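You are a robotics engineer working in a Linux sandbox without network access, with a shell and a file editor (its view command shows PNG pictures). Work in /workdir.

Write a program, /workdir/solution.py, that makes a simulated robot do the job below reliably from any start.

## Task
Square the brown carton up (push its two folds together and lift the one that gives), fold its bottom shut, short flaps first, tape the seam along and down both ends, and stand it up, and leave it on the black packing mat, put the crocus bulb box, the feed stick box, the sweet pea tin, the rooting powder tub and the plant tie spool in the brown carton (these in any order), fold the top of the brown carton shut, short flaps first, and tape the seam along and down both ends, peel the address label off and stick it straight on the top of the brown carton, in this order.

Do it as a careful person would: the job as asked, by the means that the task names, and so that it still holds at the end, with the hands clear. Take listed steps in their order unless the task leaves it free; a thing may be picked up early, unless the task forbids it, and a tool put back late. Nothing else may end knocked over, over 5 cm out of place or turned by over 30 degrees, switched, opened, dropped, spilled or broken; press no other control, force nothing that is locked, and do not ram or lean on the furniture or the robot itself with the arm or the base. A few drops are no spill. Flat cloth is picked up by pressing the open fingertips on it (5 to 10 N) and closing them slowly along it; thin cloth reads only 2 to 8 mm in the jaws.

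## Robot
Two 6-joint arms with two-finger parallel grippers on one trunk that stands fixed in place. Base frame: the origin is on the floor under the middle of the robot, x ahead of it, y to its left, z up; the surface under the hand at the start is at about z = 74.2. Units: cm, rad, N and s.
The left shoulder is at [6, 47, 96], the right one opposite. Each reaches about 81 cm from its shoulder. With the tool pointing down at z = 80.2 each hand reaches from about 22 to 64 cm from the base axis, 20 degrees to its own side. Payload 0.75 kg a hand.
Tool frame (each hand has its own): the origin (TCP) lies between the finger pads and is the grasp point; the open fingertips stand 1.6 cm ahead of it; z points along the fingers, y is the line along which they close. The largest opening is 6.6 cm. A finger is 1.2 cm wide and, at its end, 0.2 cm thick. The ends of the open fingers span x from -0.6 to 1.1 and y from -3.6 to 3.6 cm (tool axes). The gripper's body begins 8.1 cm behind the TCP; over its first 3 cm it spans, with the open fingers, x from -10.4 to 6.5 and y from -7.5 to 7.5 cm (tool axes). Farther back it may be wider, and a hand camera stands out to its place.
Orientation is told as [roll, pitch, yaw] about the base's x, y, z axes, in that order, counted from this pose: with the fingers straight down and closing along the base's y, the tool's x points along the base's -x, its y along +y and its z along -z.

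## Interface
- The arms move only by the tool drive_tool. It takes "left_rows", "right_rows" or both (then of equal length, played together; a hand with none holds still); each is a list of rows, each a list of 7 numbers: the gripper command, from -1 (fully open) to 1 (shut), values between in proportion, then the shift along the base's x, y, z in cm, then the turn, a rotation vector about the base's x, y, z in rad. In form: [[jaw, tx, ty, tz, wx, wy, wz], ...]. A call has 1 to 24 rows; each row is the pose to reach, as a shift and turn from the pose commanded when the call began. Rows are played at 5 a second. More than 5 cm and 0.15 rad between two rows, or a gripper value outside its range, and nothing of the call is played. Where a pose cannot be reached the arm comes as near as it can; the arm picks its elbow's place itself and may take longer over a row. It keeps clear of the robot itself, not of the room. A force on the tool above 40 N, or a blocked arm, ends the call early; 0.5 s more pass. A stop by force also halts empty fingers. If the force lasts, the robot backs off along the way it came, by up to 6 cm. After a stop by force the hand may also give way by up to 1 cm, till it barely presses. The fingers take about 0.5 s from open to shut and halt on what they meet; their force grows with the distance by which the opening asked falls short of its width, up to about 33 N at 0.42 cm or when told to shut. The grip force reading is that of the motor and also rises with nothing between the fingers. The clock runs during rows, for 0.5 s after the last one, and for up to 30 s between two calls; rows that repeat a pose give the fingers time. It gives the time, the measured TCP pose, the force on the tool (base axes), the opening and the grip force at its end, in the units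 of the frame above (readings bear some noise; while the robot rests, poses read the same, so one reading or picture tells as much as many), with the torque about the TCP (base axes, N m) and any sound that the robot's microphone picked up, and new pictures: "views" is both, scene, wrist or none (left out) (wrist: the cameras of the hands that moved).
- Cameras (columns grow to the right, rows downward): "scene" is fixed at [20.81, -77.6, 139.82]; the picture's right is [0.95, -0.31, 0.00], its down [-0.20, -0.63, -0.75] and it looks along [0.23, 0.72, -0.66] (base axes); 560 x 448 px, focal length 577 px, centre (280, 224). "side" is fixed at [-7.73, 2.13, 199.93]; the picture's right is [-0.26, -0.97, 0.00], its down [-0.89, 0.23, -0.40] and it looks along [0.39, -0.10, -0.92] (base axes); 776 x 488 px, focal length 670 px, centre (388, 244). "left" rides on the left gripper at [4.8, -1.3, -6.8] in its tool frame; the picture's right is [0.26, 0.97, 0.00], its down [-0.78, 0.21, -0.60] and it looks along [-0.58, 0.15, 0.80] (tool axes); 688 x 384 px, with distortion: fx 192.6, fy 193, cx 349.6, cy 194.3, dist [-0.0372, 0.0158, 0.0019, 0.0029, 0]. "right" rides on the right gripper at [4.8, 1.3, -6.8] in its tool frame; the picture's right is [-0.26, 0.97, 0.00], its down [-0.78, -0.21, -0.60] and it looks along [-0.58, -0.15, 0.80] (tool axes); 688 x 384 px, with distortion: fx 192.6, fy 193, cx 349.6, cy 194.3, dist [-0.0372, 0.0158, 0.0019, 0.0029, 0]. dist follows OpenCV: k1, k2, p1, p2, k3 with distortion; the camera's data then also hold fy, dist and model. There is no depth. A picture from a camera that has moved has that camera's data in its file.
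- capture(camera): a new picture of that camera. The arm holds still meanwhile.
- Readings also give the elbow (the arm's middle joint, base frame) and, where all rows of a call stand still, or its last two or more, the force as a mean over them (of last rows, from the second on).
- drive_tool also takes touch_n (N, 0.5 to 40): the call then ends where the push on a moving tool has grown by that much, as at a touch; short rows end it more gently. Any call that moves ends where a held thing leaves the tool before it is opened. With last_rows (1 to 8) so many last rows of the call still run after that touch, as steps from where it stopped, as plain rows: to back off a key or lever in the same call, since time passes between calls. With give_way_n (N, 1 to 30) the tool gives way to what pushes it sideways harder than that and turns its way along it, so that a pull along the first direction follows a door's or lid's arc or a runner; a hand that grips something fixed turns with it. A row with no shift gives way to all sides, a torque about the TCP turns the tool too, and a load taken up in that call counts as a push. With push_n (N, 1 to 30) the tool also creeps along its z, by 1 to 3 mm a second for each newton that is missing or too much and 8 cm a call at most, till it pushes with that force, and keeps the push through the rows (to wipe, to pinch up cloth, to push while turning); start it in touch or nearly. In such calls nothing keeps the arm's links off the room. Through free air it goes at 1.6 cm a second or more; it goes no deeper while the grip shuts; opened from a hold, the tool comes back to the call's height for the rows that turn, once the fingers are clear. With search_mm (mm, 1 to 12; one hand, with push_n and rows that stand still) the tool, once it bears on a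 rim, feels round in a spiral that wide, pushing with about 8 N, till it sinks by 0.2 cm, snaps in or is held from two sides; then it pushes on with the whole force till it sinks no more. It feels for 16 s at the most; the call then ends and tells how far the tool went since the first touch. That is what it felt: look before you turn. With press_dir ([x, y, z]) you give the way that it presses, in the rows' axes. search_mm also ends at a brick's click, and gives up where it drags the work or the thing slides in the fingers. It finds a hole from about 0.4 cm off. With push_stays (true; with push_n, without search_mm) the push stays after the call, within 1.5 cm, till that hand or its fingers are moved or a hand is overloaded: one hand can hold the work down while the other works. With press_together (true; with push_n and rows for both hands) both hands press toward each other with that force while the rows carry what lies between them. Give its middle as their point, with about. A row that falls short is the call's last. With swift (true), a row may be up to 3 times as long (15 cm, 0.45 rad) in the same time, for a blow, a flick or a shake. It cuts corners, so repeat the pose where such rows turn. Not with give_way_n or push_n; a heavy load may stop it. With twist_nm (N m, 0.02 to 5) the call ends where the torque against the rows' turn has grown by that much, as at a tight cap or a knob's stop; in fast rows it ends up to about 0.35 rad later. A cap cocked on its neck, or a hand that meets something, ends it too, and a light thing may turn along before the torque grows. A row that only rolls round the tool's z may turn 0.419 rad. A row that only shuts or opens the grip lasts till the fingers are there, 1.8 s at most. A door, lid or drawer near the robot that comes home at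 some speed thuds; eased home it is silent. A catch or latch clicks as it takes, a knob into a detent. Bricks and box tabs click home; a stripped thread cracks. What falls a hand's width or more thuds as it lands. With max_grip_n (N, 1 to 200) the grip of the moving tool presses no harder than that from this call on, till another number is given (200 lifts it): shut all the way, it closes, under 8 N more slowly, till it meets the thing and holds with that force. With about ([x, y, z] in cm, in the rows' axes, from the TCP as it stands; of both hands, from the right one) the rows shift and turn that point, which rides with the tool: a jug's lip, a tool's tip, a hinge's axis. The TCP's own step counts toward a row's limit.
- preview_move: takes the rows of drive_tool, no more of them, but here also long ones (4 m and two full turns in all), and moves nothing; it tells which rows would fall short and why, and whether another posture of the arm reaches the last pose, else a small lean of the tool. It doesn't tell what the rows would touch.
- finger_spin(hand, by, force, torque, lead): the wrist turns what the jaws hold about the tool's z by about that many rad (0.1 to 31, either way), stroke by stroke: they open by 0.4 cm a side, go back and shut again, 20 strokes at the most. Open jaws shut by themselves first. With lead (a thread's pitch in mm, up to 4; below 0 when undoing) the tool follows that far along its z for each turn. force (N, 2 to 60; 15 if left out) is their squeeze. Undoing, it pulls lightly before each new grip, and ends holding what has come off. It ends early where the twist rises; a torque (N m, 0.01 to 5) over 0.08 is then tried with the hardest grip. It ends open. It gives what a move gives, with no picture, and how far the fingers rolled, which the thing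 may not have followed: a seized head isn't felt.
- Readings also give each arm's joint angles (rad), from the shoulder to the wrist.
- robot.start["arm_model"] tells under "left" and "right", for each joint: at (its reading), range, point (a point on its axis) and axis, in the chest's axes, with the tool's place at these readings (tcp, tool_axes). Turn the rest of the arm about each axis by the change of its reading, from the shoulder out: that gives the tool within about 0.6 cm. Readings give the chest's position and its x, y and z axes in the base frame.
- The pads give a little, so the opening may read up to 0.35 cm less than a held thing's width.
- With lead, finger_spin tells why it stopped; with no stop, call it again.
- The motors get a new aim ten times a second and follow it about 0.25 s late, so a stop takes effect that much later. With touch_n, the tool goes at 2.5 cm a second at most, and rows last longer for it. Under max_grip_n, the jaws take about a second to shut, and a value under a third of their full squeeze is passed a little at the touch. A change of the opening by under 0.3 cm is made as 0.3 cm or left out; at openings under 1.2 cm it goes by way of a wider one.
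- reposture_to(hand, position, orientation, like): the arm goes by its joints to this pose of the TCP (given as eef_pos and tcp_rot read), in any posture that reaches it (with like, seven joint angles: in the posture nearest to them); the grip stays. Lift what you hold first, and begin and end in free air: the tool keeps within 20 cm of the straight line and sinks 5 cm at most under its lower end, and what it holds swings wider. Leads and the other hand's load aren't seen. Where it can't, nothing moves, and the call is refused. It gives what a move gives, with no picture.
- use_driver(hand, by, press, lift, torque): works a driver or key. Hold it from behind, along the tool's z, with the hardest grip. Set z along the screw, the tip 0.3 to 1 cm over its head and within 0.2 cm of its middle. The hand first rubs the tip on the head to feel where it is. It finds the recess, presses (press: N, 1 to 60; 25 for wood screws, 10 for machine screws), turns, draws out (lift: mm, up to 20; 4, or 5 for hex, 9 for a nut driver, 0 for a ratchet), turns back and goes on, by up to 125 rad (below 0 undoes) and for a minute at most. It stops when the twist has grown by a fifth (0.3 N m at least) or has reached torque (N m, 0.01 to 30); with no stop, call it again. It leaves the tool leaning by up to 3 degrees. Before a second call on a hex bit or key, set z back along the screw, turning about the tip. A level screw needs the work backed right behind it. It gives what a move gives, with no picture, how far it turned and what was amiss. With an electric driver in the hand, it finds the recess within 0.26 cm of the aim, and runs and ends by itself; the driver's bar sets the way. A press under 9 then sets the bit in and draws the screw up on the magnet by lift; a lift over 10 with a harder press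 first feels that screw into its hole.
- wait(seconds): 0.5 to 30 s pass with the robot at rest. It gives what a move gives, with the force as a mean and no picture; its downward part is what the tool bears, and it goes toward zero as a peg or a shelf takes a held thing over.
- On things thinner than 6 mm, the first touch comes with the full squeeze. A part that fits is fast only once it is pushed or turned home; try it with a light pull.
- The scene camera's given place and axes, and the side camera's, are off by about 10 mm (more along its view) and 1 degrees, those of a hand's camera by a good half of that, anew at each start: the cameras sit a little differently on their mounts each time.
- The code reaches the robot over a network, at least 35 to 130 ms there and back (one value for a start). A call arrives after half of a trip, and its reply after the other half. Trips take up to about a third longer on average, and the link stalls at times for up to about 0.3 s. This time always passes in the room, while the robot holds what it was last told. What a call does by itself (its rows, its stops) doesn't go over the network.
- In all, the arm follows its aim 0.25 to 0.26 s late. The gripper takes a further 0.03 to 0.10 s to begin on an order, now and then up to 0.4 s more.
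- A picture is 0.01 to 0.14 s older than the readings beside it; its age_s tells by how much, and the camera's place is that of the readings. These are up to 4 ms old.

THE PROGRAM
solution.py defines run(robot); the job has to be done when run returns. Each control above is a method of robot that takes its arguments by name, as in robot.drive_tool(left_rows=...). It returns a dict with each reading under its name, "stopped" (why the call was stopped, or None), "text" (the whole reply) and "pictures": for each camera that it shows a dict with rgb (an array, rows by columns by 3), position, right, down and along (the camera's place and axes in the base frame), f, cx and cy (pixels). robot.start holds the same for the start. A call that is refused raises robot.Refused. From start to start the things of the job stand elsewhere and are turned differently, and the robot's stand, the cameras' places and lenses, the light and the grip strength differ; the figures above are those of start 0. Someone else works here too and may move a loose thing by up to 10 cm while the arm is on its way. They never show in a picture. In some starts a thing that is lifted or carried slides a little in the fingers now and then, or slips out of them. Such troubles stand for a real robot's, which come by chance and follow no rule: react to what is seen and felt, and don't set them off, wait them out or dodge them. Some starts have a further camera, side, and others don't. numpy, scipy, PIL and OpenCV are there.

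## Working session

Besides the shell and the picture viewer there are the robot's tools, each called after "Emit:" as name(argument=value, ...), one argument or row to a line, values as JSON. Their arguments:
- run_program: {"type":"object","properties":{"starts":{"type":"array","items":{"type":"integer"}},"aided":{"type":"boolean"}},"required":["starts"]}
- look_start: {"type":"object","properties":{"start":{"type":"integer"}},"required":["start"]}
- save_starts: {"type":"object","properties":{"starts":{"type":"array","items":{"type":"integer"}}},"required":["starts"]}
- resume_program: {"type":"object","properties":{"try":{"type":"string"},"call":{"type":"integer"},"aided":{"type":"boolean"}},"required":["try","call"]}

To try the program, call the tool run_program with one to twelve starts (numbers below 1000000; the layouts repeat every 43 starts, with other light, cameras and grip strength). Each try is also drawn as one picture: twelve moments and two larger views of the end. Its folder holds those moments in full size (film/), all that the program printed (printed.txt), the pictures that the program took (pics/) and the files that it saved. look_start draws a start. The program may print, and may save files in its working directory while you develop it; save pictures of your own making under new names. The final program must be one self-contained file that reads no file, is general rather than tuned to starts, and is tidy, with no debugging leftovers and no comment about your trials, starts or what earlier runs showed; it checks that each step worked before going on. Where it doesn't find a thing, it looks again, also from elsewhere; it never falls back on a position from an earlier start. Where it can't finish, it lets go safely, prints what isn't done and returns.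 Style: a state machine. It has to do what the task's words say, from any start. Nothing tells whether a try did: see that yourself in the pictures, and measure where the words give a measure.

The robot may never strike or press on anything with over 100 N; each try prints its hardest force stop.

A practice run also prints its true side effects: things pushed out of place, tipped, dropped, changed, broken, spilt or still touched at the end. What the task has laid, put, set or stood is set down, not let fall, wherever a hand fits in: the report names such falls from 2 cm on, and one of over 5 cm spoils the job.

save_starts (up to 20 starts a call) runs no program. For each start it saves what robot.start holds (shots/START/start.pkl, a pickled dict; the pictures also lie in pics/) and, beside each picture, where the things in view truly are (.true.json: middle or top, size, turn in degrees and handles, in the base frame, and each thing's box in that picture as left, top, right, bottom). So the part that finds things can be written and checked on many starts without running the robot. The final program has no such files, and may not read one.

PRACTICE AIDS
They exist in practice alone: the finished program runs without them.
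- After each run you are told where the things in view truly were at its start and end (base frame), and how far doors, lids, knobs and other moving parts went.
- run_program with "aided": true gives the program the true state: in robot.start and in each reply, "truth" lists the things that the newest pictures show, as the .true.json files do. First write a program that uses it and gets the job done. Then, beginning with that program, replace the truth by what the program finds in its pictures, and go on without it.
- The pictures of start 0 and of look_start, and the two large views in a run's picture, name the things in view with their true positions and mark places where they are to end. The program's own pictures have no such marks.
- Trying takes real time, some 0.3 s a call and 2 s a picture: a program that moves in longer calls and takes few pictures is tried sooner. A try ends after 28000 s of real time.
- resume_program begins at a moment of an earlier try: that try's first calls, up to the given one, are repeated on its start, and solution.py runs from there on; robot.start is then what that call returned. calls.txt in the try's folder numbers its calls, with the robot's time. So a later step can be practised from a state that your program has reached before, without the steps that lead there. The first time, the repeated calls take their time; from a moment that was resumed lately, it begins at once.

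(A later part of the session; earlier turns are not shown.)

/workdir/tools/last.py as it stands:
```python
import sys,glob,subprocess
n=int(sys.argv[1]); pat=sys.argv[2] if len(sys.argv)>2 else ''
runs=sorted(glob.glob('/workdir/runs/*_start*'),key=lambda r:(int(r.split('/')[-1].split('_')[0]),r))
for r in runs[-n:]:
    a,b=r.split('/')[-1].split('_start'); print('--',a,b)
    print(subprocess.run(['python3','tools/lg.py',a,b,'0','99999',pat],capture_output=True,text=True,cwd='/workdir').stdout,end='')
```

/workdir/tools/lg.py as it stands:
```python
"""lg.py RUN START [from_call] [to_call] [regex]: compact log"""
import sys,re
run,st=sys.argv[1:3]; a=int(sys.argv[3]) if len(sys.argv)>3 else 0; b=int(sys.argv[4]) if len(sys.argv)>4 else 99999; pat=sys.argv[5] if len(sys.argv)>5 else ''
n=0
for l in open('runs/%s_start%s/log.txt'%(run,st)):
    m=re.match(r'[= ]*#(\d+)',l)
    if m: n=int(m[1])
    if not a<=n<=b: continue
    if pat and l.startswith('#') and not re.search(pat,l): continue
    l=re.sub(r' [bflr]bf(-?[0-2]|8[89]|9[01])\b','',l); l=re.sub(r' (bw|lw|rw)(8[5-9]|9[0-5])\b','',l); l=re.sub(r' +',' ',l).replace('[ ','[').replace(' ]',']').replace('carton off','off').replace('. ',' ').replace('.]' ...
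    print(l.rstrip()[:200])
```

Emit:
resume_program(
  try="172_start57",
  call=161,
  aided=true,
)

```text
start 57: the program ran to its end; ended at 396 s after 94 calls; force stops 0; side effects: sw gun is still touched; picture: runs/176_start57/film.png
truly, at the start (base frame, cm): brown carton middle [43.5, -9.5, 74.4], turned -90.0 degrees; black packing mat top [43.5, -17.0, 74.2], turned 90.0 degrees; crocus bulb box middle [32.5, 18.8, 76.0], turned -115.0 degrees; brown carton inside top [39.0, -9.5, 82.0], turned -90.0 degrees; feed stick box middle [45.0, 12.5, 75.2], turned -87.0 degrees; sweet pea tin middle [53.0, 8.1, 75.2], turned -117.0 degrees; rooting powder tub middle [64.0, -10.7, 76.0], turned -69.0 degrees; plant tie spool middle [61.9, 14.8, 76.0], turned -19.0 degrees; address label middle [66.5, -27.0, 81.5], turned -90.0 degrees; brown carton left bottom flap middle [35.0, -6.0, 75.0], turned to 0.0 degrees (shut 90.0, open 0.0); brown carton left wall middle [43.5, -6.0, 75.0], turned to 2.0 degrees (shut 90.0, open 0.0); brown carton front bottom flap middle [34.6, -9.5, 74.4], turned to 0.0 degrees (shut 90.0, open 0.0); brown carton back bottom flap middle [34.6, -24.5, 75.3], turned to 0.0 degrees (shut 90.0, open 0.0); brown carton back wall middle [43.5, -24.5, 75.3], turned to 178.0 degrees (shut 90.0, open 0.0); brown carton right bottom flap middle [35.0, -28.0, 74.6], turned to -0.0 degrees (shut 90.0, open 0.0); brown carton left top flap middle [52.0, -6.0, 75.0], turned to 0.0 degrees (shut 90.0, open 0.0)
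truly, at the end (base frame, cm): brown carton middle [44.8, -5.6, 86.8], turned 138.0 degrees; crocus bulb box middle [33.7, 29.2, 76.0], turned -32.0 degrees; brown carton inside top [39.6, -11.3, 91.3], turned 138.0 degrees; feed stick box middle [45.0, 12.5, 75.2], turned -87.0 degrees; sweet pea tin middle [53.0, 8.1, 75.2], turned -117.0 degrees; rooting powder tub middle [55.1, 19.7, 76.0], turned -6.0 degrees; plant tie spool middle [61.9, 14.8, 76.0], turned -19.0 degrees; address label middle [66.5, -27.0, 81.5], turned -90.0 degrees; red tape gun middle [59.6, -31.9, 111.8], turned 179.0 degrees; brown carton right wall middle [31.1, -3.6, 86.8], turned to 87.6 degrees (shut 90.0, open 0.0); brown carton right bottom flap middle [33.8, -6.3, 91.3], turned to 93.8 degrees (shut 90.0, open 0.0); brown carton right top flap middle [31.1, -3.6, 78.4], turned to -0.0 degrees (shut 90.0, open 0.0); brown carton front bottom flap middle [42.2, -8.5, 91.9], turned to 90.4 degrees (shut 90.0, open 0.0); brown carton back bottom flap middle [36.6, -13.8, 91.9], turned to 90.2 degrees (shut 90.0, open 0.0); brown carton back wall middle [34.0, -16.6, 86.8], turned to 92.4 degrees (shut 90.0, open 0.0); brown carton left bottom flap middle [44.9, -16.0, 91.4], turned to 91.6 degrees (shut 90.0, open 0.0)
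truly, parts that move: brown carton left bottom flap turns from 90 (shut) to 0 (open) degrees: 0 at the start, 0 to 91.7 on the way, 91.6 at the end; brown carton left wall turns from 90 (shut) to 0 (open) degrees: 2 at the start, 2 to 87.6 on the way, 87.6 at the end; brown carton front bottom flap turns from 90 (shut) to 0 (open) degrees: 0 at the start, 0 to 90.4 on the way, 90.4 at the end; brown carton back bottom flap turns from 90 (shut) to 0 (open) degrees: 0 at the start, -1.4 to 90.5 on the way, 90.2 at the end; brown carton back wall turns from 90 (shut) to 0 (open) degrees: 178 at the start, 92.4 to 178 on the way, 92.4 at the end; brown carton right bottom flap turns from 90 (shut) to 0 (open) degrees: -0 at the start, -0 to 94.2 on the way, 93.8 at the end; brown carton left top flap turns from 90 (shut) to 0 (open) degrees: 0 at the start, 0 to 0 on the way, 0 at the end; brown carton right wall turns from 90 (shut) to 0 (open) degrees: 87.4 at the start, 87.4 to 87.6 on the way, 87.6 at the end
13:51:18 end #255 t396 real 110
```

Emit:
resume_program(
  try="172_start64",
  call=585,
  aided=true,
)

```text
start 64: the program ran to its end; ended at 1128 s after 120 calls; force stops 0; side effects: sw gun is still touched; picture: runs/177_start64/film.png
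truly, at the start (base frame, cm): brown carton middle [38.5, 0.5, 74.4], turned -90.0 degrees; black packing mat top [38.5, -7.0, 74.2], turned 90.0 degrees; crocus bulb box middle [33.4, 27.2, 76.0], turned -89.0 degrees; brown carton inside top [34.0, 0.5, 82.0], turned -90.0 degrees; feed stick box middle [42.5, 24.8, 75.2], turned -70.0 degrees; sweet pea tin middle [54.4, 19.2, 75.1], turned -37.0 degrees; rooting powder tub middle [56.6, 27.4, 76.0], turned -85.0 degrees; plant tie spool middle [56.5, 3.4, 76.0], turned 29.0 degrees; address label middle [61.5, -17.0, 81.5], turned -90.0 degrees; brown carton back bottom flap middle [29.6, -14.5, 75.3], turned to 0.0 degrees (shut 90.0, open 0.0); brown carton back wall middle [38.5, -14.5, 75.3], turned to 178.0 degrees (shut 90.0, open 0.0); brown carton left wall middle [38.5, 4.0, 75.0], turned to 2.0 degrees (shut 90.0, open 0.0); brown carton left bottom flap middle [30.0, 4.0, 75.0], turned to 0.0 degrees (shut 90.0, open 0.0); brown carton left top flap middle [47.0, 4.0, 75.0], turned to 0.0 degrees (shut 90.0, open 0.0); brown carton front bottom flap middle [29.6, 0.5, 74.4], turned to 0.0 degrees (shut 90.0, open 0.0); brown carton back top flap middle [47.4, -14.5, 75.3], turned to 0.0 degrees (shut 90.0, open 0.0)
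truly, at the end (base frame, cm): brown carton middle [31.9, -16.3, 79.4], turned 133.0 degrees; address label middle [61.5, -17.0, 81.5], turned -90.0 degrees; red tape gun middle [56.6, -32.8, 104.8], turned 138.0 degrees; brown carton right wall middle [29.7, -2.6, 79.4], turned to 87.4 degrees (shut 90.0, open 0.0); brown carton right top flap middle [32.4, -5.3, 84.0], turned to 92.0 degrees (shut 90.0, open 0.0); brown carton back top flap middle [40.0, -8.0, 84.5], turned to 90.4 degrees (shut 90.0, open 0.0); brown carton back wall middle [42.8, -5.4, 79.4], turned to 92.6 degrees (shut 90.0, open 0.0); brown carton front top flap middle [34.7, -13.7, 84.5], turned to 90.3 degrees (shut 90.0, open 0.0); brown carton left top flap middle [42.3, -16.3, 83.8], turned to 95.0 degrees (shut 90.0, open 0.0); brown carton left wall middle [45.0, -19.0, 79.4], turned to 87.4 degrees (shut 90.0, open 0.0); label feeder middle [64.1, -17.0, 77.7], turned -90.0 degrees
truly, parts that move: brown carton back bottom flap turns from 90 (shut) to 0 (open) degrees: 0 at the start, -2.7 to 90.5 on the way, 90 at the end; brown carton back wall turns from 90 (shut) to 0 (open) degrees: 178 at the start, 45 to 178 on the way, 92.6 at the end; brown carton left wall turns from 90 (shut) to 0 (open) degrees: 2 at the start, 2 to 135 on the way, 87.4 at the end; brown carton left bottom flap turns from 90 (shut) to 0 (open) degrees: 0 at the start, 0 to 158.7 on the way, 89.7 at the end; brown carton left top flap turns from 90 (shut) to 0 (open) degrees: 0 at the start, -0.3 to 159.3 on the way, 95 at the end; brown carton front bottom flap turns from 90 (shut) to 0 (open) degrees: 0 at the start, 0 to 90.4 on the way, 90 at the end; brown carton back top flap turns from 90 (shut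) to 0 (open) degrees: 0 at the start, -72.3 to 90.4 on the way, 90.4 at the end; brown carton front top flap turns from 90 (shut) to 0 (open) degrees: 0 at the start, -71.2 to 90.5 on the way, 90.3 at the end
14:01:08 FAILED the tape does not catch
 end #705 t1128 real 132
```

```bash
cd /workdir && python3 tools/last.py 2 'rel|heard|FAIL|tilt|inhand|MOVED|Trace' | sed 's/ F \[.*w/ w/'
```

```text
-- 176 57
== #161 t264 r0 x_seal
#184 inhand h[-4.5 0.3 -0.5] c[4.8 -1.6 -0.1] lean 1.3 w2.08 roll 10.5
#185 tilt -50 67 l[0 0.1 0.5] F[0 1 19] w6.6 r[-0.4 0.1 -0.9] F[0 1 -9] w2.1 _[44.6 -5.8 86.8] y138 t90 rbf93 rtf0
#188 inhand h[-4.1 0.3 -0.6] c[5.2 -1.6 -0.3] lean 0.4 w2.08
#199 [12.2 0.3 -3.3] rel [12.4 0.3 -4.2 -48.9 -0.7] w2.08 off [-0.6 -0.1 1.8]
#201 [12.1 0.3 -3.3] rel [12.3 0.3 -4.1 -48.9 -0.7] w2.08 off [-0.6 -0.1 1.8]
#203 [12.1 0.4 -3.2] rel [12.3 0.2 -4.1 -48.6 -0.3] w2.08 off [-0.6 -0.1 1.8]
 #204 heard rip
#205 [12 0.4 -3] rel [12.2 0.4 -4 -48.9 -0.7] w2.11 off [-0.6 -0.1 1.8]
 #206 heard rip
#207 [12 0.4 0.2] rel [12.3 0.6 -1.1 -48.6 -1.6] w2.11 off [-0.6 -0.1 1.8]
#209 [12.1 0.3 0.2] rel [12.5 0.3 -1.1 -47.9 -0.7] w2.11 off [-0.6 -0.1 1.8]
#212 [9.2 0.4 2.4] rel [9.8 1.1 1.6 -8.4 -3.4] w2.08 off [-0.6 -0.1 1.8]
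 #213 heard rip
#214 [9.4 0.5 1.7] rel [9.4 0.1 1.3 -9.8 -0.4] w2.11 off [-0.6 -0.1 1.8]
 #215 heard rrip
#216 [3.5 0.3 1.7] rel [3.2 -0.3 1.4 -5.5 0.5] w2.11 off [-0.6 -0.1 1.8]
 #219 heard rrrip
#220 [-9.1 0.4 1.7] rel [-8.6 -0.4 1.4 25.1 1.1] w2.11 off [-0.6 0 1.8]
 #223 heard rip
#224 [-14.8 0.3 -0.6] rel [-14.2 -0.8 -0.7 67 1.6] w2.11 off [-0.7 0.1 1.8]
#232 [-12.3 0.1 -0.9] rel [-12.9 -1 -1.3 67.6 1.6] w2.11 off [0.2 0.2 1.8]
#234 [-12.3 0.1 -0.9] rel [-13 -1.1 -1.4 66.9 2] w2.11 off [0.2 0.2 1.8]
#236 [-12.2 0.2 -0.7] rel [-13 -1.1 -1.5 66.4 2.4] w2.14 off [0.2 0.2 1.8]
#238 [-12.2 0.2 -0.7] rel [-12.9 -1.1 -1.3 67 2.4] w2.14 off [0.2 0.2 1.8]
#240 [-12.2 0.2 -0.6] rel [-12.9 -1.1 -1.4 66.4 2.4] w2.14 off [0.2 0.2 1.8]
 #241 heard rip
#242 [-12.1 0.2 -0.5] rel [-13 -1.1 -1.5 65.8 2.4] w2.17 off [0.2 0.2 1.8]
 #243 heard rip
#244 [-11.4 0.3 -3.2] rel [-12.9 -1.8 -5.1 63.4 4.5] w2.26 off [0.2 0.2 1.8]
#246 [-12.3 0.2 -3.9] rel [-14 -1.9 -6 60.7 4.1] w2.26 off [0.2 0.2 1.8]
 #247 heard snap
#249 [-22 0.4 4.1] rel [-24.3 0.2 3.2 18.1 0.6] w2.23 off [0.2 0.2 1.8]
end #255 t396 real 110
-- 177 64
== #585 t973 r0 x_seal
 #588 MOVED brown carton by [-0.7 -0.9 0 1 0] in seal>fold_long_flaps
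#610 inhand h[-4.4 -0.1 -1.1] c[4.9 -2 -1.1] lean -1.1 w2.17 roll 10.5
#611 tilt -50 61 l[0.4 0 0.2] F[-1 2 14] w6.6 r[-0.1 -0.1 -0.6] F[-1 1 -8] w2.2 _[31.9 -16.3 79.4] y133 t90 btf90 ftf90 ltf95 rtf92
#614 inhand h[-4.4 -0.1 -1.2] c[4.9 -2.1 -0.8] lean 1.3 w2.17
 #625 heard rip
#626 [12.2 0.2 -3] rel [12.4 0.2 -4.2 -48.3 -1.6] w2.17 off [-0.1 0 0.3]
#628 [12.2 0.2 0.1] rel [12.5 0.2 -1.1 -48.7 -1.6] w2.17 off [-0.1 0 0.3]
 #629 heard rip
#630 [12.1 0.2 0.4] rel [12.4 0.1 -0.8 -48.7 -1.6] w2.17 off [-0.1 0 0.3]
#632 [12.2 0 0.3] rel [12.5 -0.1 -1 -48 -1.2] w2.17 off [-0.1 0 0.3]
#635 [9.3 0.3 2.2] rel [10.1 0.3 1.3 -8.2 -2.2] w2.17 off [-0.1 0 0.3]
 #636 heard rip
#637 [9.6 0.4 2] rel [10 0.2 1.2 -8.6 -1.8] w2.17 off [-0.1 0 0.3]
 #638 heard rrip
#639 [3.6 0.4 1.8] rel [3.9 -0.4 1.2 -4.2 0.6] w2.17 off [-0.1 0 0.3]
 #642 heard rrrrip
#643 [-9 0.5 1.6] rel [-8.2 -0.8 1.2 25.2 2.5] w2.17 off [-0.1 0 0.3]
 #646 heard rip
#647 [-14.7 0.3 -0.5] rel [-13.8 -0.9 -0.5 61.5 2.9] w2.17 off [-0.1 0 0.3]
#655 [-12.5 0 -0.9] rel [-13 -1.9 -1.3 60.7 4.7] w2.17 off [0.7 0 0.3]
#657 [-12 0.1 -0.7] rel [-13 -4.5 -1.6 59.7 13.3] w2.21 off [0.7 0 0.3]
#659 [-11.8 0.1 -0.6] rel [-13 -4.5 -1.6 59.7 13.3] w2.17 off [0.7 0 0.3]
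#661 [-11.7 0.1 -0.5] rel [-13.1 -5 -1.6 59.4 15.2] w2.17 off [0.7 0 0.3]
#663 [-11.7 0.2 -0.4] rel [-13.1 -5 -1.6 59.4 15.2] w2.17 off [0.7 0 0.3]
#665 [-11.6 0.2 -0.4] rel [-13 -5.2 -1.4 60 16.1] w2.17 off [0.7 0 0.3]
#667 [-12.8 0.1 -0.9] rel [-14.2 -5 -1.9 57.6 14.2] w2.17 off [0.7 0 0.3]
#669 [-11.6 -1.1 -1.3] rel [-12.9 -6.5 -2.3 59.4 16] w2.17 off [0.7 0 0.3]
#671 [-11.6 -1.2 -1.2] rel [-13 -6.5 -2.2 59.2 15.7] w2.17 off [0.7 0 0.3]
#673 [-11.6 -1.3 -1.2] rel [-13 -6.3 -2.2 59.4 15.2] w2.17 off [0.7 0 0.3]
#675 [-11.5 -1.3 -1.1] rel [-12.9 -6.6 -2.2 59.4 16] w2.19 off [0.7 0 0.3]
#677 [-11.5 -1.3 -1.1] rel [-13 -6.6 -2.2 58.8 15.9] w2.19 off [0.7 0 0.3]
#679 [-11.5 -1.3 -1] rel [-12.9 -6.5 -2.1 59.5 15.5] w2.21 off [0.7 0 0.3]
#681 [-12.6 -1.4 -1.5] rel [-14 -6.5 -2.5 57.6 14.2] w2.21 off [0.7 0 0.3]
#683 [-11.6 1.6 -0.5] rel [-13 -3.8 -1.6 58.1 15.6] w2.21 off [0.7 0 0.3]
#685 [-11.6 1.7 -0.4] rel [-13.1 -3.7 -1.7 58.1 15.6] w2.21 off [0.7 0 0.3]
#687 [-11.6 1.7 -0.4] rel [-13 -3.7 -1.5 58.6 15.7] w2.21 off [0.7 0 0.3]
#689 [-11.6 1.7 -0.4] rel [-13 -3.7 -1.5 58.6 15.7] w2.21 off [0.7 0 0.3]
#691 [-11.6 1.7 -0.4] rel [-13 -3.7 -1.5 58.6 15.7] w2.21 off [0.7 0 0.3]
#693 [-11.5 1.7 -0.3] rel [-13 -3.6 -1.6 58.1 15.6] w2.21 off [0.7 0 0.3]
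#695 [-12.4 1.9 -0.8] rel [-13.9 -3.3 -1.9 56.7 14.4] w2.21 off [0.7 0 0.3]
FAILED the tape does not catch
 #697 heard snap
end #705 t1128 real 132
```

```bash
cd /workdir && ls && wc -l src/*.py && sed -n 640,860p src/70_job.py
```

```text
__pycache__
cal
dev
dev2
dry
mk
pics
runs
shots
solution.py
src
start0
tmp
tools
   169 src/10_geometry.py
   277 src/20_arms.py
   157 src/30_routes.py
   228 src/40_cameras.py
   172 src/50_vision.py
   199 src/60_things.py
   940 src/70_job.py
  2142 total
        """Move aside the goods that will be in the way, or that no hand will get at once the carton stands."""
        in_the_way = sorted(filter(self.is_in_the_way, self.goods), key=lambda thing: (-thing.base, -thing.pose[1]))
        if not in_the_way:
            return 'square_up' if self.carton.flat else 'pack'
        if not any(map(self.move_aside, in_the_way)):
            self.clear_round(in_the_way[0])
        return 'make_room'

    def pack(self):
        """Put the next of the goods into the carton: the left hand brings it near, the right one puts it in."""
        robot, right, carton, thing = self.robot, self.right, self.carton, self.goods[0]
        pitches = (-15, -10, -20, -5, -25)
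        grip = next(self.grips(right, thing, thing.place, 0.3, pitches), None)
        if grip is None:
            places = [vec(*(self.stage[:2] + way), yaw, TABLE_Z) for way in product((0, 2), (0, 2, -2, 4)) for yaw in (65, 50, 80)]
            places = [place for place in places if any(self.grips(right, thing, place, 0.9, pitches))]
            if not self.bring(self.left, thing, places):
                self.clear_round(thing)
            return 'pack'
        self.straighten()
        self.park(self.left)
        self.pick_up(right, thing, grip)
        across, up, roll = SLOTS[thing.name]
        slot = vec(*carton.at(0, across)[:2], carton.pose[2], FLOOR_Z + up)
        self.set_down(*astride(thing, slot, 0, grip[1], roll)[:2], up=20 - up)
        self.goods.pop(0)
        return 'pack' if self.goods else 'fold_short_flaps'

    # ------------------------------------------------------------------------ taping

    def rolling_up(self):
        """Stops for the roller's lower end while the gun, which is too heavy to lift flat, rolls upright on it."""
        lying, upright = frame(-Z, self.gun.axes[:, 0]), gun_tool(CLOSING_YAW, 10)
        shares = np.linspace(self.handle_roll() / 87, 1, 16)
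        tools = [between((ZERO, lying), (ZERO, upright), share)[1] for share in shares]
        aside = np.clip(35 + self.gun.pose[1] - self.carton.pose[1], 0, 6) * np.clip(4 * (shares - shares[0]), 0, 1)
        pressed = 0.7 * np.clip(np.arange(15, -1, -1) / 4, 0, 1)
        return [(at_height(self.gun.pose, TABLE_Z + 0.1 + 1.2 * norm(tool[:2, 2]) - down) - way * Y, tool)
                for tool, way, down in zip(tools, aside, pressed)]

    def handle_roll(self):
        """By how much the hand must roll at the gun's handle for the forearm to stay within its range."""
        def spare(roll):
            return min(0.05, margin(self.right.true.inverse(*self.at_handle(roll=roll), bend=-1)))
        return max((10.5, 12, 14, 16, 18), key=spare)

    def at_handle(self, up=0.0, ahead=0.0, roll=None):
        axes, roll = self.gun.axes, (roll or self.handle_roll()) + 0.3 * up
        return at_height(self.gun.pose, 76.1 + up) + axes @ vec(ahead - 18.6, 3.36, 0), axes @ about(X, roll) @ frame(-Z, X)

    def bend_right_wrist(self, bend):
        """Swing the wrist over to its other bend, at a place with free air all round."""
        tools = {1: DOWN, -1: about(X, 20) @ frame(-Z, X)}
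        for place in (vec(36, -48, 95), vec(34, -54, 98), vec(38, -52, 101)):
            if self.right.bend != bend:
                self.robot.travel({self.right: Goal(place, tools[-bend], self.right.opening, ZERO)})
                with suppress(Failed):
                    self.robot.reposture(self.right, place, tools[bend], bend)
        check(self.right.bend == bend, 'the right wrist does not swing over')

    def hover_over_gun(self):
        for up in (17, 21, 15, 19):
            before = self.gun.pose
            self.robot.travel({self.right: Goal(*self.at_handle(up, 4), FULL_WIDTH, ZERO)})
            views = self.eyes.look('right')
            seen = self.gun.track(views) or self.see(self.gun, views + self.eyes.look('scene'))
            self.note(self.gun)
            if seen and norm((self.gun.pose - before) * [1, 1, 0.2]) < 3:
                return
        raise Failed('the tape gun is not to be seen')

    def take_gun(self):
        robot, right = self.robot, self.right
        self.bend_right_wrist(-1)
        self.hover_over_gun()
        robot.move(right, self.at_handle(6), opening=4.3)
        robot.move(right, self.at_handle(), step=1.2)
        robot.settle(right)
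        robot.set_opening(right, 0, rows=2)
        dbg('gun')
        self.in_hand = right, self.gun, None
        check(1.6 < right.width < 3.3, 'the tape gun is not in the hand')
        del robot.room[self.gun.name]
        right.point, right.load = ROLLER + 2.9 * Z, (0.003, ZERO)
        robot.move(right, *self.rolling_up(), touching=True)
        right.load, right.carried = (0.005, GUN_MIDDLE), GUN_BALLS
        robot.shift(right, 4.7 * Z)
        dbg('up')
        check(abs(right.width - 2.1) < 0.3, 'the tape gun sits askew in the hand')

    def put_gun_back(self):
        robot, right = self.robot, self.right
        stops = self.rolling_up()[::-1]
        robot.travel({right: Goal(stops[0][0] + 6.7 * Z, stops[0][1], 0, ROLLER + 2.9 * Z)})
        robot.move(right, (stops[0][0] + 1.2 * Z,), step=1.5)
        right.load = (0.003, ZERO)
        robot.move(right, *stops, touching=True)
        right.empty_hand()
        right.point = ZERO
        robot.move(right, self.at_handle(), step=1, touching=True)
        robot.set_opening(right, 4.3, rows=2)
        self.in_hand = None
        self.note(self.gun)
        robot.move(right, self.at_handle(7))
        self.bend_right_wrist(1)

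    def on_seam(self, s, up, tilt, down=0.0, aside=0.0):
        """A stop for the roller's axle, at a place along the seam and above the carton's rim."""
        return self.carton.at(s, 0.45 + aside, up), gun_tool(self.carton.pose[2], tilt), -down * Z

    def roll(self, *stops):
        """Lead the roller through the stops. Gives how often tape was heard to come off the roll."""
        self.robot.sounds = ''
        self.robot.move(self.right, *stops, step=1, touching=True)
        gun_dbg(self.carton)
        return self.robot.sounds.count('rip')

    def feel_end(self, end, up, tilt):
        """Creep up to an end wall till the roller is held back. Gives where along the seam it first touched."""
        robot, right, lags = self.robot, self.right, []
        robot.move(right, *[self.on_seam(end * s, up, tilt) for s in (15, 14.2)], step=0.5, touching=True)
        for s in np.arange(13.9, 10, -0.3):
            robot.move(right, self.on_seam(end * s, up, tilt), touching=True)
            lags.append(end * (right.at - right.wanted) @ self.carton.e)
            if lags[-1] > np.median(lags) + 0.45:
                print('#lags', s, np.round(np.array(lags) * 10).astype(int))
                return s + lags[-1] - np.median(lags)
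        raise Failed('the roller finds no end wall')

    def catch(self, stop, forces):
        """Press the roller on ever harder, if need be a little to the side, till the tape is heard to catch."""
        for aside in (0, -1.3, 1.3):
            for force in forces:
                if self.roll(stop(force, aside), stop(force, aside)):
                    self.carton.pose[:2] += aside * self.carton.n[:2]
                    return force
            self.roll(stop(0, aside), stop(-1.5, aside))
        raise Failed('the tape does not catch')

    def tape_end(self, end, heights, tilt):
        """Stick the tape to an end wall in one push, for each push twists the gun in the fingers."""
        carton = self.carton
        carton.pose[:2] += end * (self.feel_end(end, heights[0], tilt) - 12.4) * carton.e[:2]

        def on_wall(force, aside=0.0, share=0.0):
            return (*self.on_seam(end * 12.4, np.interp(share, (0, 1), heights), tilt, 0, aside)[:2], -end * force * carton.e)

        force = self.catch(on_wall, np.arange(3.4, 6.5, 0.6))
        check(any(self.roll(*[on_wall(force + more + 0.6 * share, 0, share) for share in np.linspace(0, 1, 6)])
                  for more in (0.5, 1.5, 2.5)), 'the tape does not stick to an end wall')
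        self.roll(on_wall(0, 0, 1))

    def tape_seam(self):
        """Lay the tape up one end wall, along the seam and down the other wall, and tear it off over the blade."""
        robot, left, right, carton = self.robot, self.left, self.right, self.carton

        def roll(*stops):
            return self.roll(*[self.on_seam(*stop) for stop in stops])

        def steepest(s, tilts):
            return max(tilts, key=lambda tilt: min(1.0, robot.clearance(right, Goal(*self.on_seam(s, -4.2, tilt)[:2], 0, ROLLER), ['carton'])))

        hold, side = carton.at(1, 4, 0.55), azimuth(carton.pose[2] + 122)
        first, last = steepest(15, range(-50, -5, 5)), steepest(-15, range(67, 57, -3))
        dbg('tilt %d %d' % (first, last))
        robot.travel({right: Goal(*self.on_seam(15, -4, first)[:2], 0, ROLLER)})
        robot.settle(right)
        self.tape_end(1, (-3.1, 0.6), first)
        roll((14.1, 0.8, first), (14.1, 3.5, -15), (9.5, 3.5, -10), (9.4, 2.3, -10))
        self.catch(lambda force, aside: self.on_seam(9.4, 1.8, -10, force, aside), [8])
        rips = roll((3, 1.8, -5, 8))
        check(norm(right.at - right.wanted) < 1.5, 'the roller does not get round the corner')
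        robot.move(left, (None, None, ZERO), (left.wanted + 3 * Z - carton.e,))
        robot.travel({left: Goal(hold + 7 * side + 2.5 * Z, leaning(side, 58, -Z), 0)})
        rips += roll((-3.5, 1.8, 10, 8), (-9, 1.7, 25, 8))
        robot.move(left, (hold + 1.5 * Z,))
        robot.move(left, (hold, None, -16 * Z), touching=True)
        rips += roll((-12.3, 1.4, 30, 6), (-13.6, 1, 36, 5), (-14.4, 0.2, 50), (-14.8, -0.5, last))
        check(rips > 3, 'the tape does not stick along the seam')
        self.tape_end(-1, (-0.6, -3.7), last)
        roll((-19, -4, 45), (-22, 5, 23))
        check('snap' in robot.sounds, 'the tape is not cut')

    # ------------------------------------------------------------------------ the label

    def slide_over(self):
        """Slide the carton to the left of the mat, out of the way to the label."""
        self.locate(self.carton)
        self.slide_carton(vec(*self.mat.pose[:2], 0) + vec(-1, 11, 15))
        return 'put_label_on'

    def put_label_on(self):
        """Peel the label off by its free end, lay it along the seam, pin it with the left hand and let go."""
        robot, left, right, carton, label = self.robot, self.left, self.right, self.carton, self.label
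        self.locate(label, [right])
        self.bend_right_wrist(-1)
        ahead = label.axes[:, 0]
        pinch = at_height(label.centre - 3.6 * ahead, label.base + label.size[2] - 0.15)
        tool = max((label_tool(label.pose[2], dip) for dip in (22, 28, 34)),
                   key=lambda tool: min(0.8, robot.clearance(right, Goal(pinch - 2 * ahead, tool, 3), ['feeder', 'label'])))
        robot.travel({right: Goal(pinch - 5 * ahead + Z, tool, 3), left: self.on_label(3, 8, 8, 0)})
        robot.move(right, (pinch - 2.5 * ahead,), step=1.5)
        robot.settle(right)
        robot.move(right, (pinch,), step=0.7, touching=True)
        robot.set_opening(right, 0, rows=2)
        good_dbg('pinched', right, label, 'right')
        robot.move(right, *[(pinch - back * ahead + up * Z,) for back, up in ((6, 6), (10, 9), (10, 14))], step=0.8)
        good_dbg('peeled', right, label, 'right', 'scene')
        right.carried = LABEL_BALLS
        robot.travel({right: Goal(carton.at(-1.5, 0, 12), label_tool(carton.pose[2]), 0)}, speed=0.5)
        robot.move(right, (carton.at(-1.5, 0, 8.4),), step=1.5)
        robot.settle(right)
        good_dbg('over', right, label, 'right', 'left')
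        check(not label.track(self.eyes.look('scene')), 'the label is still on its feeder')
        robot.rows_per_call = 8
        robot.move(right, *[(carton.at(s, 0, up),) for s, up in ((-1.5, 5.4), (-2.6, 3.4), (-3.4, 1.6))], step=0.7)
        good_dbg('laid', right, label, 'left')
        robot.move(left, self.on_label(3, 0, 2.5)[:2])
        robot.move(left, (carton.at(3, 0, 0.5),), (None, None, -8 * Z), step=1, touching=True)
        robot.set_opening(right, 1.3, rows=2)
        right.empty_hand()
```

```bash
cd /workdir && cat src/20_arms.py
```

```text
# ---------------------------------------------------------------------------- arm control

STIFFNESS = vec(86, 265, 227, 70, 75, 15)                   # of the joints, N m / rad
FRICTION = {'left': vec(.0051, .0098, .0083, .0025, .0022, .006),       # by which they trail, rad
            'right': vec(.0062, .0062, .0098, .0025, .0022, .003)}
SAG = {'left': vec(.007, .002, .009, .001), 'right': vec(.0005, -.0005, .006, .0027)}
SOFTNESS = vec(1, 1, 1, 3.3, 3, 3)
ROW_SHIFT, ROW_TURN = 4.9, 0.147

Goal = namedtuple('Goal', 'place tool opening point', defaults=(FULL_WIDTH, TIP))


class Arm:
    """One arm: where it truly is, where it should be, and the command that brings it there.

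    The arm is built a little differently from what the robot is told, sags, and trails by friction.
    All poses here are true ones; only `aim`, the pose last commanded, is in the robot's own terms.
    """

    def __init__(self, side, reply):
        self.side = side
        self.told, self.true = Linkage(side), Linkage(side)
        self.bias = np.zeros(6)         # what is left of the trailing, learned in free air
        self.drift = np.zeros(6)        # the way each joint last went, -1 to 1
        self.point = TIP                # of the tool: places and forces are told for it
        self.empty_hand()
        self.read(reply)
        self.opening = self.width
        self.restart()

    def empty_hand(self):
        self.load, self.carried = (0.0, ZERO), np.zeros((0, 4))

    def read(self, reply):
        def reading(name):
            return np.array(reply[self.side + '_' + name], float)
        tool = Rotation.from_euler('xyz', reading('tcp_rot')).as_matrix() @ DOWN
        coarse = np.delete(reading('joint angles'), 2)
        fine = self.told.inverse(reading('eef_pos'), tool, coarse)
        self.q = fine if fine is not None and norm(fine - coarse) < 0.05 else coarse
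        self.p, self.tool = self.true.forward(self.q)
        self.width, self.grip = float(reading('gripper_width')), float(reading('gripper_force'))
        self.push = norm(reading('contact_force'))

    def restart(self, aim=None):
        """Go on from where the arm stands, under a command that may be only roughly known."""
        self.aim, self.unsure = aim or self.told.forward(self.q), aim is None
        self.goal, self.goal_q, self.force = (self.p, self.tool), self.q.copy(), ZERO
        self.drift = np.zeros(6)

    def correct(self, change):
        """Take in a change of the joints' offsets and of the shoulder's place and axes."""
        true = self.true
        true.offset, true.shoulder = true.offset + change[:6], true.shoulder + change[6:9]
        true.axes = rotation(change[9:]) @ true.axes
        (self.p, self.tool), self.goal = true.forward(self.q), true.forward(self.goal_q)

    def learn(self):
        """Put down to the model whatever the arm, resting in free air, is off its goal."""
        error = self.q - self.goal_q
        if self.unsure:
            self.aim = self.told.forward(self.told.inverse(*self.aim, self.q) + error)
        else:
            self.bias = self.bias + error
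        self.goal_q, self.unsure = self.q.copy(), False

    @property
    def bend(self):
        return np.sign(self.goal_q[4])

    @property
    def at(self):
        return self.p + self.tool @ self.point

    @property
    def wanted(self):
        return self.goal[0] + self.goal[1] @ self.point

    def posture(self, p, tool, bend=None):
        q = self.true.posture(p, tool, bend or self.bend, spare=0.012)
        if q is None:
            raise Unreachable('the %s arm cannot reach %s' % (self.side, p.round()))
        return q

    def sag(self, q):
        p, tool, axes, places = self.true.chain(q)
        masses = np.array([places[2], places[3], places[3] + 10 * tool[:, 2],
                           places[3] + 10 * tool[:, 0], p + tool @ self.load[1]])
        levers = (np.cross(masses[:, None] - places, -Z) * axes).sum(2) / 30
        levers[0, 2:] = levers[1, 3:] = 0
        return SOFTNESS * (np.r_[SAG[self.side], self.load[0]] @ levers)

    def softness(self, way):
        """How far the tool's point yields that way to one newton."""
        return ((way @ self.true.jacobian(self.goal_q, self.point)[:3]) ** 2 / STIFFNESS).sum() / 100

    def line(self, *stops, step=3.0, opening=None):
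        """Rows (opening, TCP, axes, force) that lead the tool's point straight through the stops.

        A stop is (place, axes, force); what is None or left out stays as it was.
        """
        opening = self.opening if opening is None else opening
        old, point, rows = (self.wanted, self.goal[1], self.force), self.point, []
        for stop in stops:
            new = [was if now is None else now for was, now in zip(old, (*stop, None, None))]
            turn = norm(rotvec_of(new[1] @ old[1].T))
            count = int(max((norm(new[0] - old[0]) + turn * norm(point)) / step, turn / 0.1,
                            norm(new[2] - old[2]) / 4) - 1e-6) + 1
            for share in np.arange(1, count + 1) / count:
                place, tool = between(old, new, share)
                rows.append((opening, place - tool @ point, tool, old[2] + (new[2] - old[2]) * share))
            old = new
        return rows

    def commands(self, rows):
        """For each row the pose to command, and the arm's state after it."""
        q, drift, bias, result = self.goal_q, self.drift, self.bias, []
        for opening, p, tool, force in rows:
            last, q = q, self.true.inverse(p, tool, q)
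            if margin(q) < 0:
                raise Unreachable('the %s arm cannot reach %s' % (self.side, p.round()))
            drift = np.clip(drift + (q - last) / 0.0015, -1, 1)
            bias = bias * np.exp(-norm(q - last) / 1.2)
            press = self.true.jacobian(q, self.point)[:3].T @ force / 100 / STIFFNESS
            aim = self.told.forward(q - bias - self.sag(q) + FRICTION[self.side] * drift + press)
            result.append(dict(aim=aim, opening=opening, goal=(p, tool), goal_q=q, drift=drift, bias=bias,
                               force=force))
        return result


class Robot:
    """The two arms, moved in true coordinates."""

    def __init__(self, link):
        self.link = link
        self.left, self.right = self.arms = [Arm(side, link.start) for side in SIGN]
        self.room = {}                  # obstacles by name
        self.rows_per_call = 24
        self.sounds = ''

    def other(self, arm):
        return self.left if arm is self.right else self.right

    def call(self, control, **arguments):
        try:
            reply = getattr(self.link, control)(**arguments)
        except self.link.Refused as refusal:
            reply = self.link.wait(seconds=0.5)
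            for arm in self.arms:
                arm.read(reply)
                arm.restart()
            raise Failed('a call was refused (%s)' % refusal)
        if 'left_eef_pos' in reply:
            for arm in self.arms:
                arm.read(reply)
        self.sounds += str(reply.get('heard') or '')
        return reply

    def play(self, paths, free=()):
        """Play rows on one or both arms. `free` names those that end in free air."""
        length = max(map(len, paths.values()))
        plans = [arm.commands(rows + rows[-1:] * (length - len(rows))) for arm, rows in paths.items()]
        steps, last = [], [arm.aim for arm in paths]
        for states in zip(*plans):
            count = 1 + int(max(max(norm(state['aim'][0] - was[0]) / ROW_SHIFT,
                                    norm(rotvec_of(state['aim'][1] @ was[1].T)) / ROW_TURN)
                                for state, was in zip(states, last)))
            steps += [[dict(state, aim=between(was, state['aim'], k / count)) for state, was in zip(states, last)]
                      for k in range(1, count + 1)]
            last = [state['aim'] for state in states]
        for first in range(0, len(steps), self.rows_per_call):
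            batch = dict(zip(paths, zip(*steps[first:first + self.rows_per_call])))
            reply = self.call('drive_tool', **{arm.side + '_rows': [
                [self.jaw(state['opening']), *(state['aim'][0] - arm.aim[0]).tolist(),
                 *rotvec_of(state['aim'][1] @ arm.aim[1].T).tolist()] for state in states]
                for arm, states in batch.items()})
            for arm, states in batch.items():
                vars(arm).update(states[-1])
            if reply['stopped'] or any('out of reach' in key for key in reply):
                for arm in paths:
                    arm.restart()
                raise Failed('an arm was stopped (%s)' % (reply['stopped'] or 'out of reach'))
        for arm in free:
            arm.learn()

    @staticmethod
    def jaw(opening):
        return float(np.clip(1 - 2 * opening / FULL_WIDTH, -1, 1))

    def move(self, arm, *stops, touching=False, **options):
        """Lead one hand through the stops; see Arm.line."""
        self.play({arm: arm.line(*stops, **options)}, free=() if touching else [arm])

    def move_both(self, stops, touching=False, **options):
        """Lead both hands through their stops, which the function `stops` gives for an arm."""
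        self.play({arm: arm.line(*stops(arm), **options) for arm in self.arms}, free=() if touching else self.arms)

    def shift(self, arm, way, **options):
        self.move(arm, (arm.wanted + way, None, ZERO), **options)

    def settle(self, *arms, within=0.12, times=2):
        """Correct what the arms, in free air, are still off their goals."""
        for _ in range(times):
            off = [arm for arm in arms if norm(arm.at - arm.wanted) > within]
            if off:
                self.play({arm: [(arm.opening, *arm.goal, arm.force)] for arm in off}, free=off)

    def feel(self, arms, way, reach):
        """Lead the hands on in small steps till each, having begun to move, is held back."""
        going = set()
        for _ in range(int(reach / 0.2)):
            before = {arm: arm.at for arm in arms}
            self.play({arm: arm.line((arm.wanted + 0.2 * way,)) for arm in arms})
            progress = {arm: (arm.at - before[arm]) @ way for arm in arms}
            arms = [arm for arm in arms
                    if progress[arm] > 0.07 or (arm.wanted - arm.at) @ way < (0.2 if arm in going else 0.6)]
            going.update(arm for arm in arms if progress[arm] > 0.12)
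            if not arms:
                return
        raise Failed('a hand feels nothing where it should')

    def rise(self, arm, height):
        """Raise a hand by so much in ever smaller steps, so that no joint has to turn back, and let it rest there."""
        level = arm.at[2] + height
        for _ in range(8):
            if level - arm.at[2] > 0.06:
                self.move(arm, (arm.wanted + 0.7 * (level - arm.at[2]) * Z,), touching=True)
        arm.learn()
        arm.goal = arm.p, arm.tool

    def set_opening(self, arm, opening, rows=1):
        arm.opening = opening
        if self.call('drive_tool', **{arm.side + '_rows': [[self.jaw(opening), 0, 0, 0, 0, 0, 0]] * rows})['stopped']:
            arm.restart()

    def wait(self, seconds):
        self.call('wait', seconds=seconds)

    def reposture(self, arm, p, tool, bend):
        """Swing the arm by its joints to a pose, with the wrist bent the given way."""
        q = arm.posture(p, tool, bend)
        aim = arm.told.forward(q - arm.sag(q))
        self.call('reposture_to', hand=arm.side, position=aim[0].tolist(), like=np.insert(q, 2, 0).tolist(),
                  orientation=Rotation.from_matrix(aim[1] @ DOWN).as_euler('xyz').tolist())
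        arm.restart(aim)
        arm.bias = arm.q - q

    def planner(self, arm, opening, other_q=None, skip=()):
        other = self.other(arm)
        other_q = other.goal_q if other_q is None else other_q
        return Planner(arm.true, np.vstack([hand_balls(opening), arm.carried]),
                       [solid for name, solid in self.room.items() if name not in skip],
                       arm_balls(other.true, other_q, np.vstack([hand_balls(other.width), other.carried])))

    def clearance(self, arm, goal, skip=()):
        """How far the arm would be from all obstacles at a goal; far below zero if that is out of reach."""
        q = arm.true.posture(goal.place - goal.tool @ goal.point, goal.tool, arm.bend)
        return -99.0 if q is None else self.planner(arm, goal.opening, skip=skip).clearance([q])[0, :-1].min()

    def travel(self, goals, speed=1.0):
        """Bring hands to {arm: Goal} round all obstacles, together where that is safe."""
        paths, balls = {}, []
        ends = {arm: arm.posture(place - tool @ point, tool) for arm, (place, tool, _, point) in goals.items()}
        for arm in sorted(goals, key=lambda arm: -min(5, self.planner(arm, FULL_WIDTH).clearance([ends[arm]])[0, -1])):
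            opening, arm.point = goals[arm][2:]
            planner = self.planner(arm, max(arm.width, opening), ends[self.other(arm)] if paths else None)
            way = timed(arm.true, planner.route(arm.goal_q, ends[arm]), speed)
            paths[arm] = [(opening, *arm.true.forward(q), ZERO) for q in way]
            balls.append([arm_balls(arm.true, q, planner.hand) for q in way])
        together = False
        if len(balls) == 2:
            gaps = [ball_gap(*(b[min(k, len(b) - 1)] for b in balls)) for k in range(max(map(len, balls)))]
            together = min(gaps) > min(6, gaps[0] - 0.2, gaps[-1] - 0.2)
        for part in [paths] if together else [{arm: rows} for arm, rows in paths.items()]:
            self.play(part, free=part)
```

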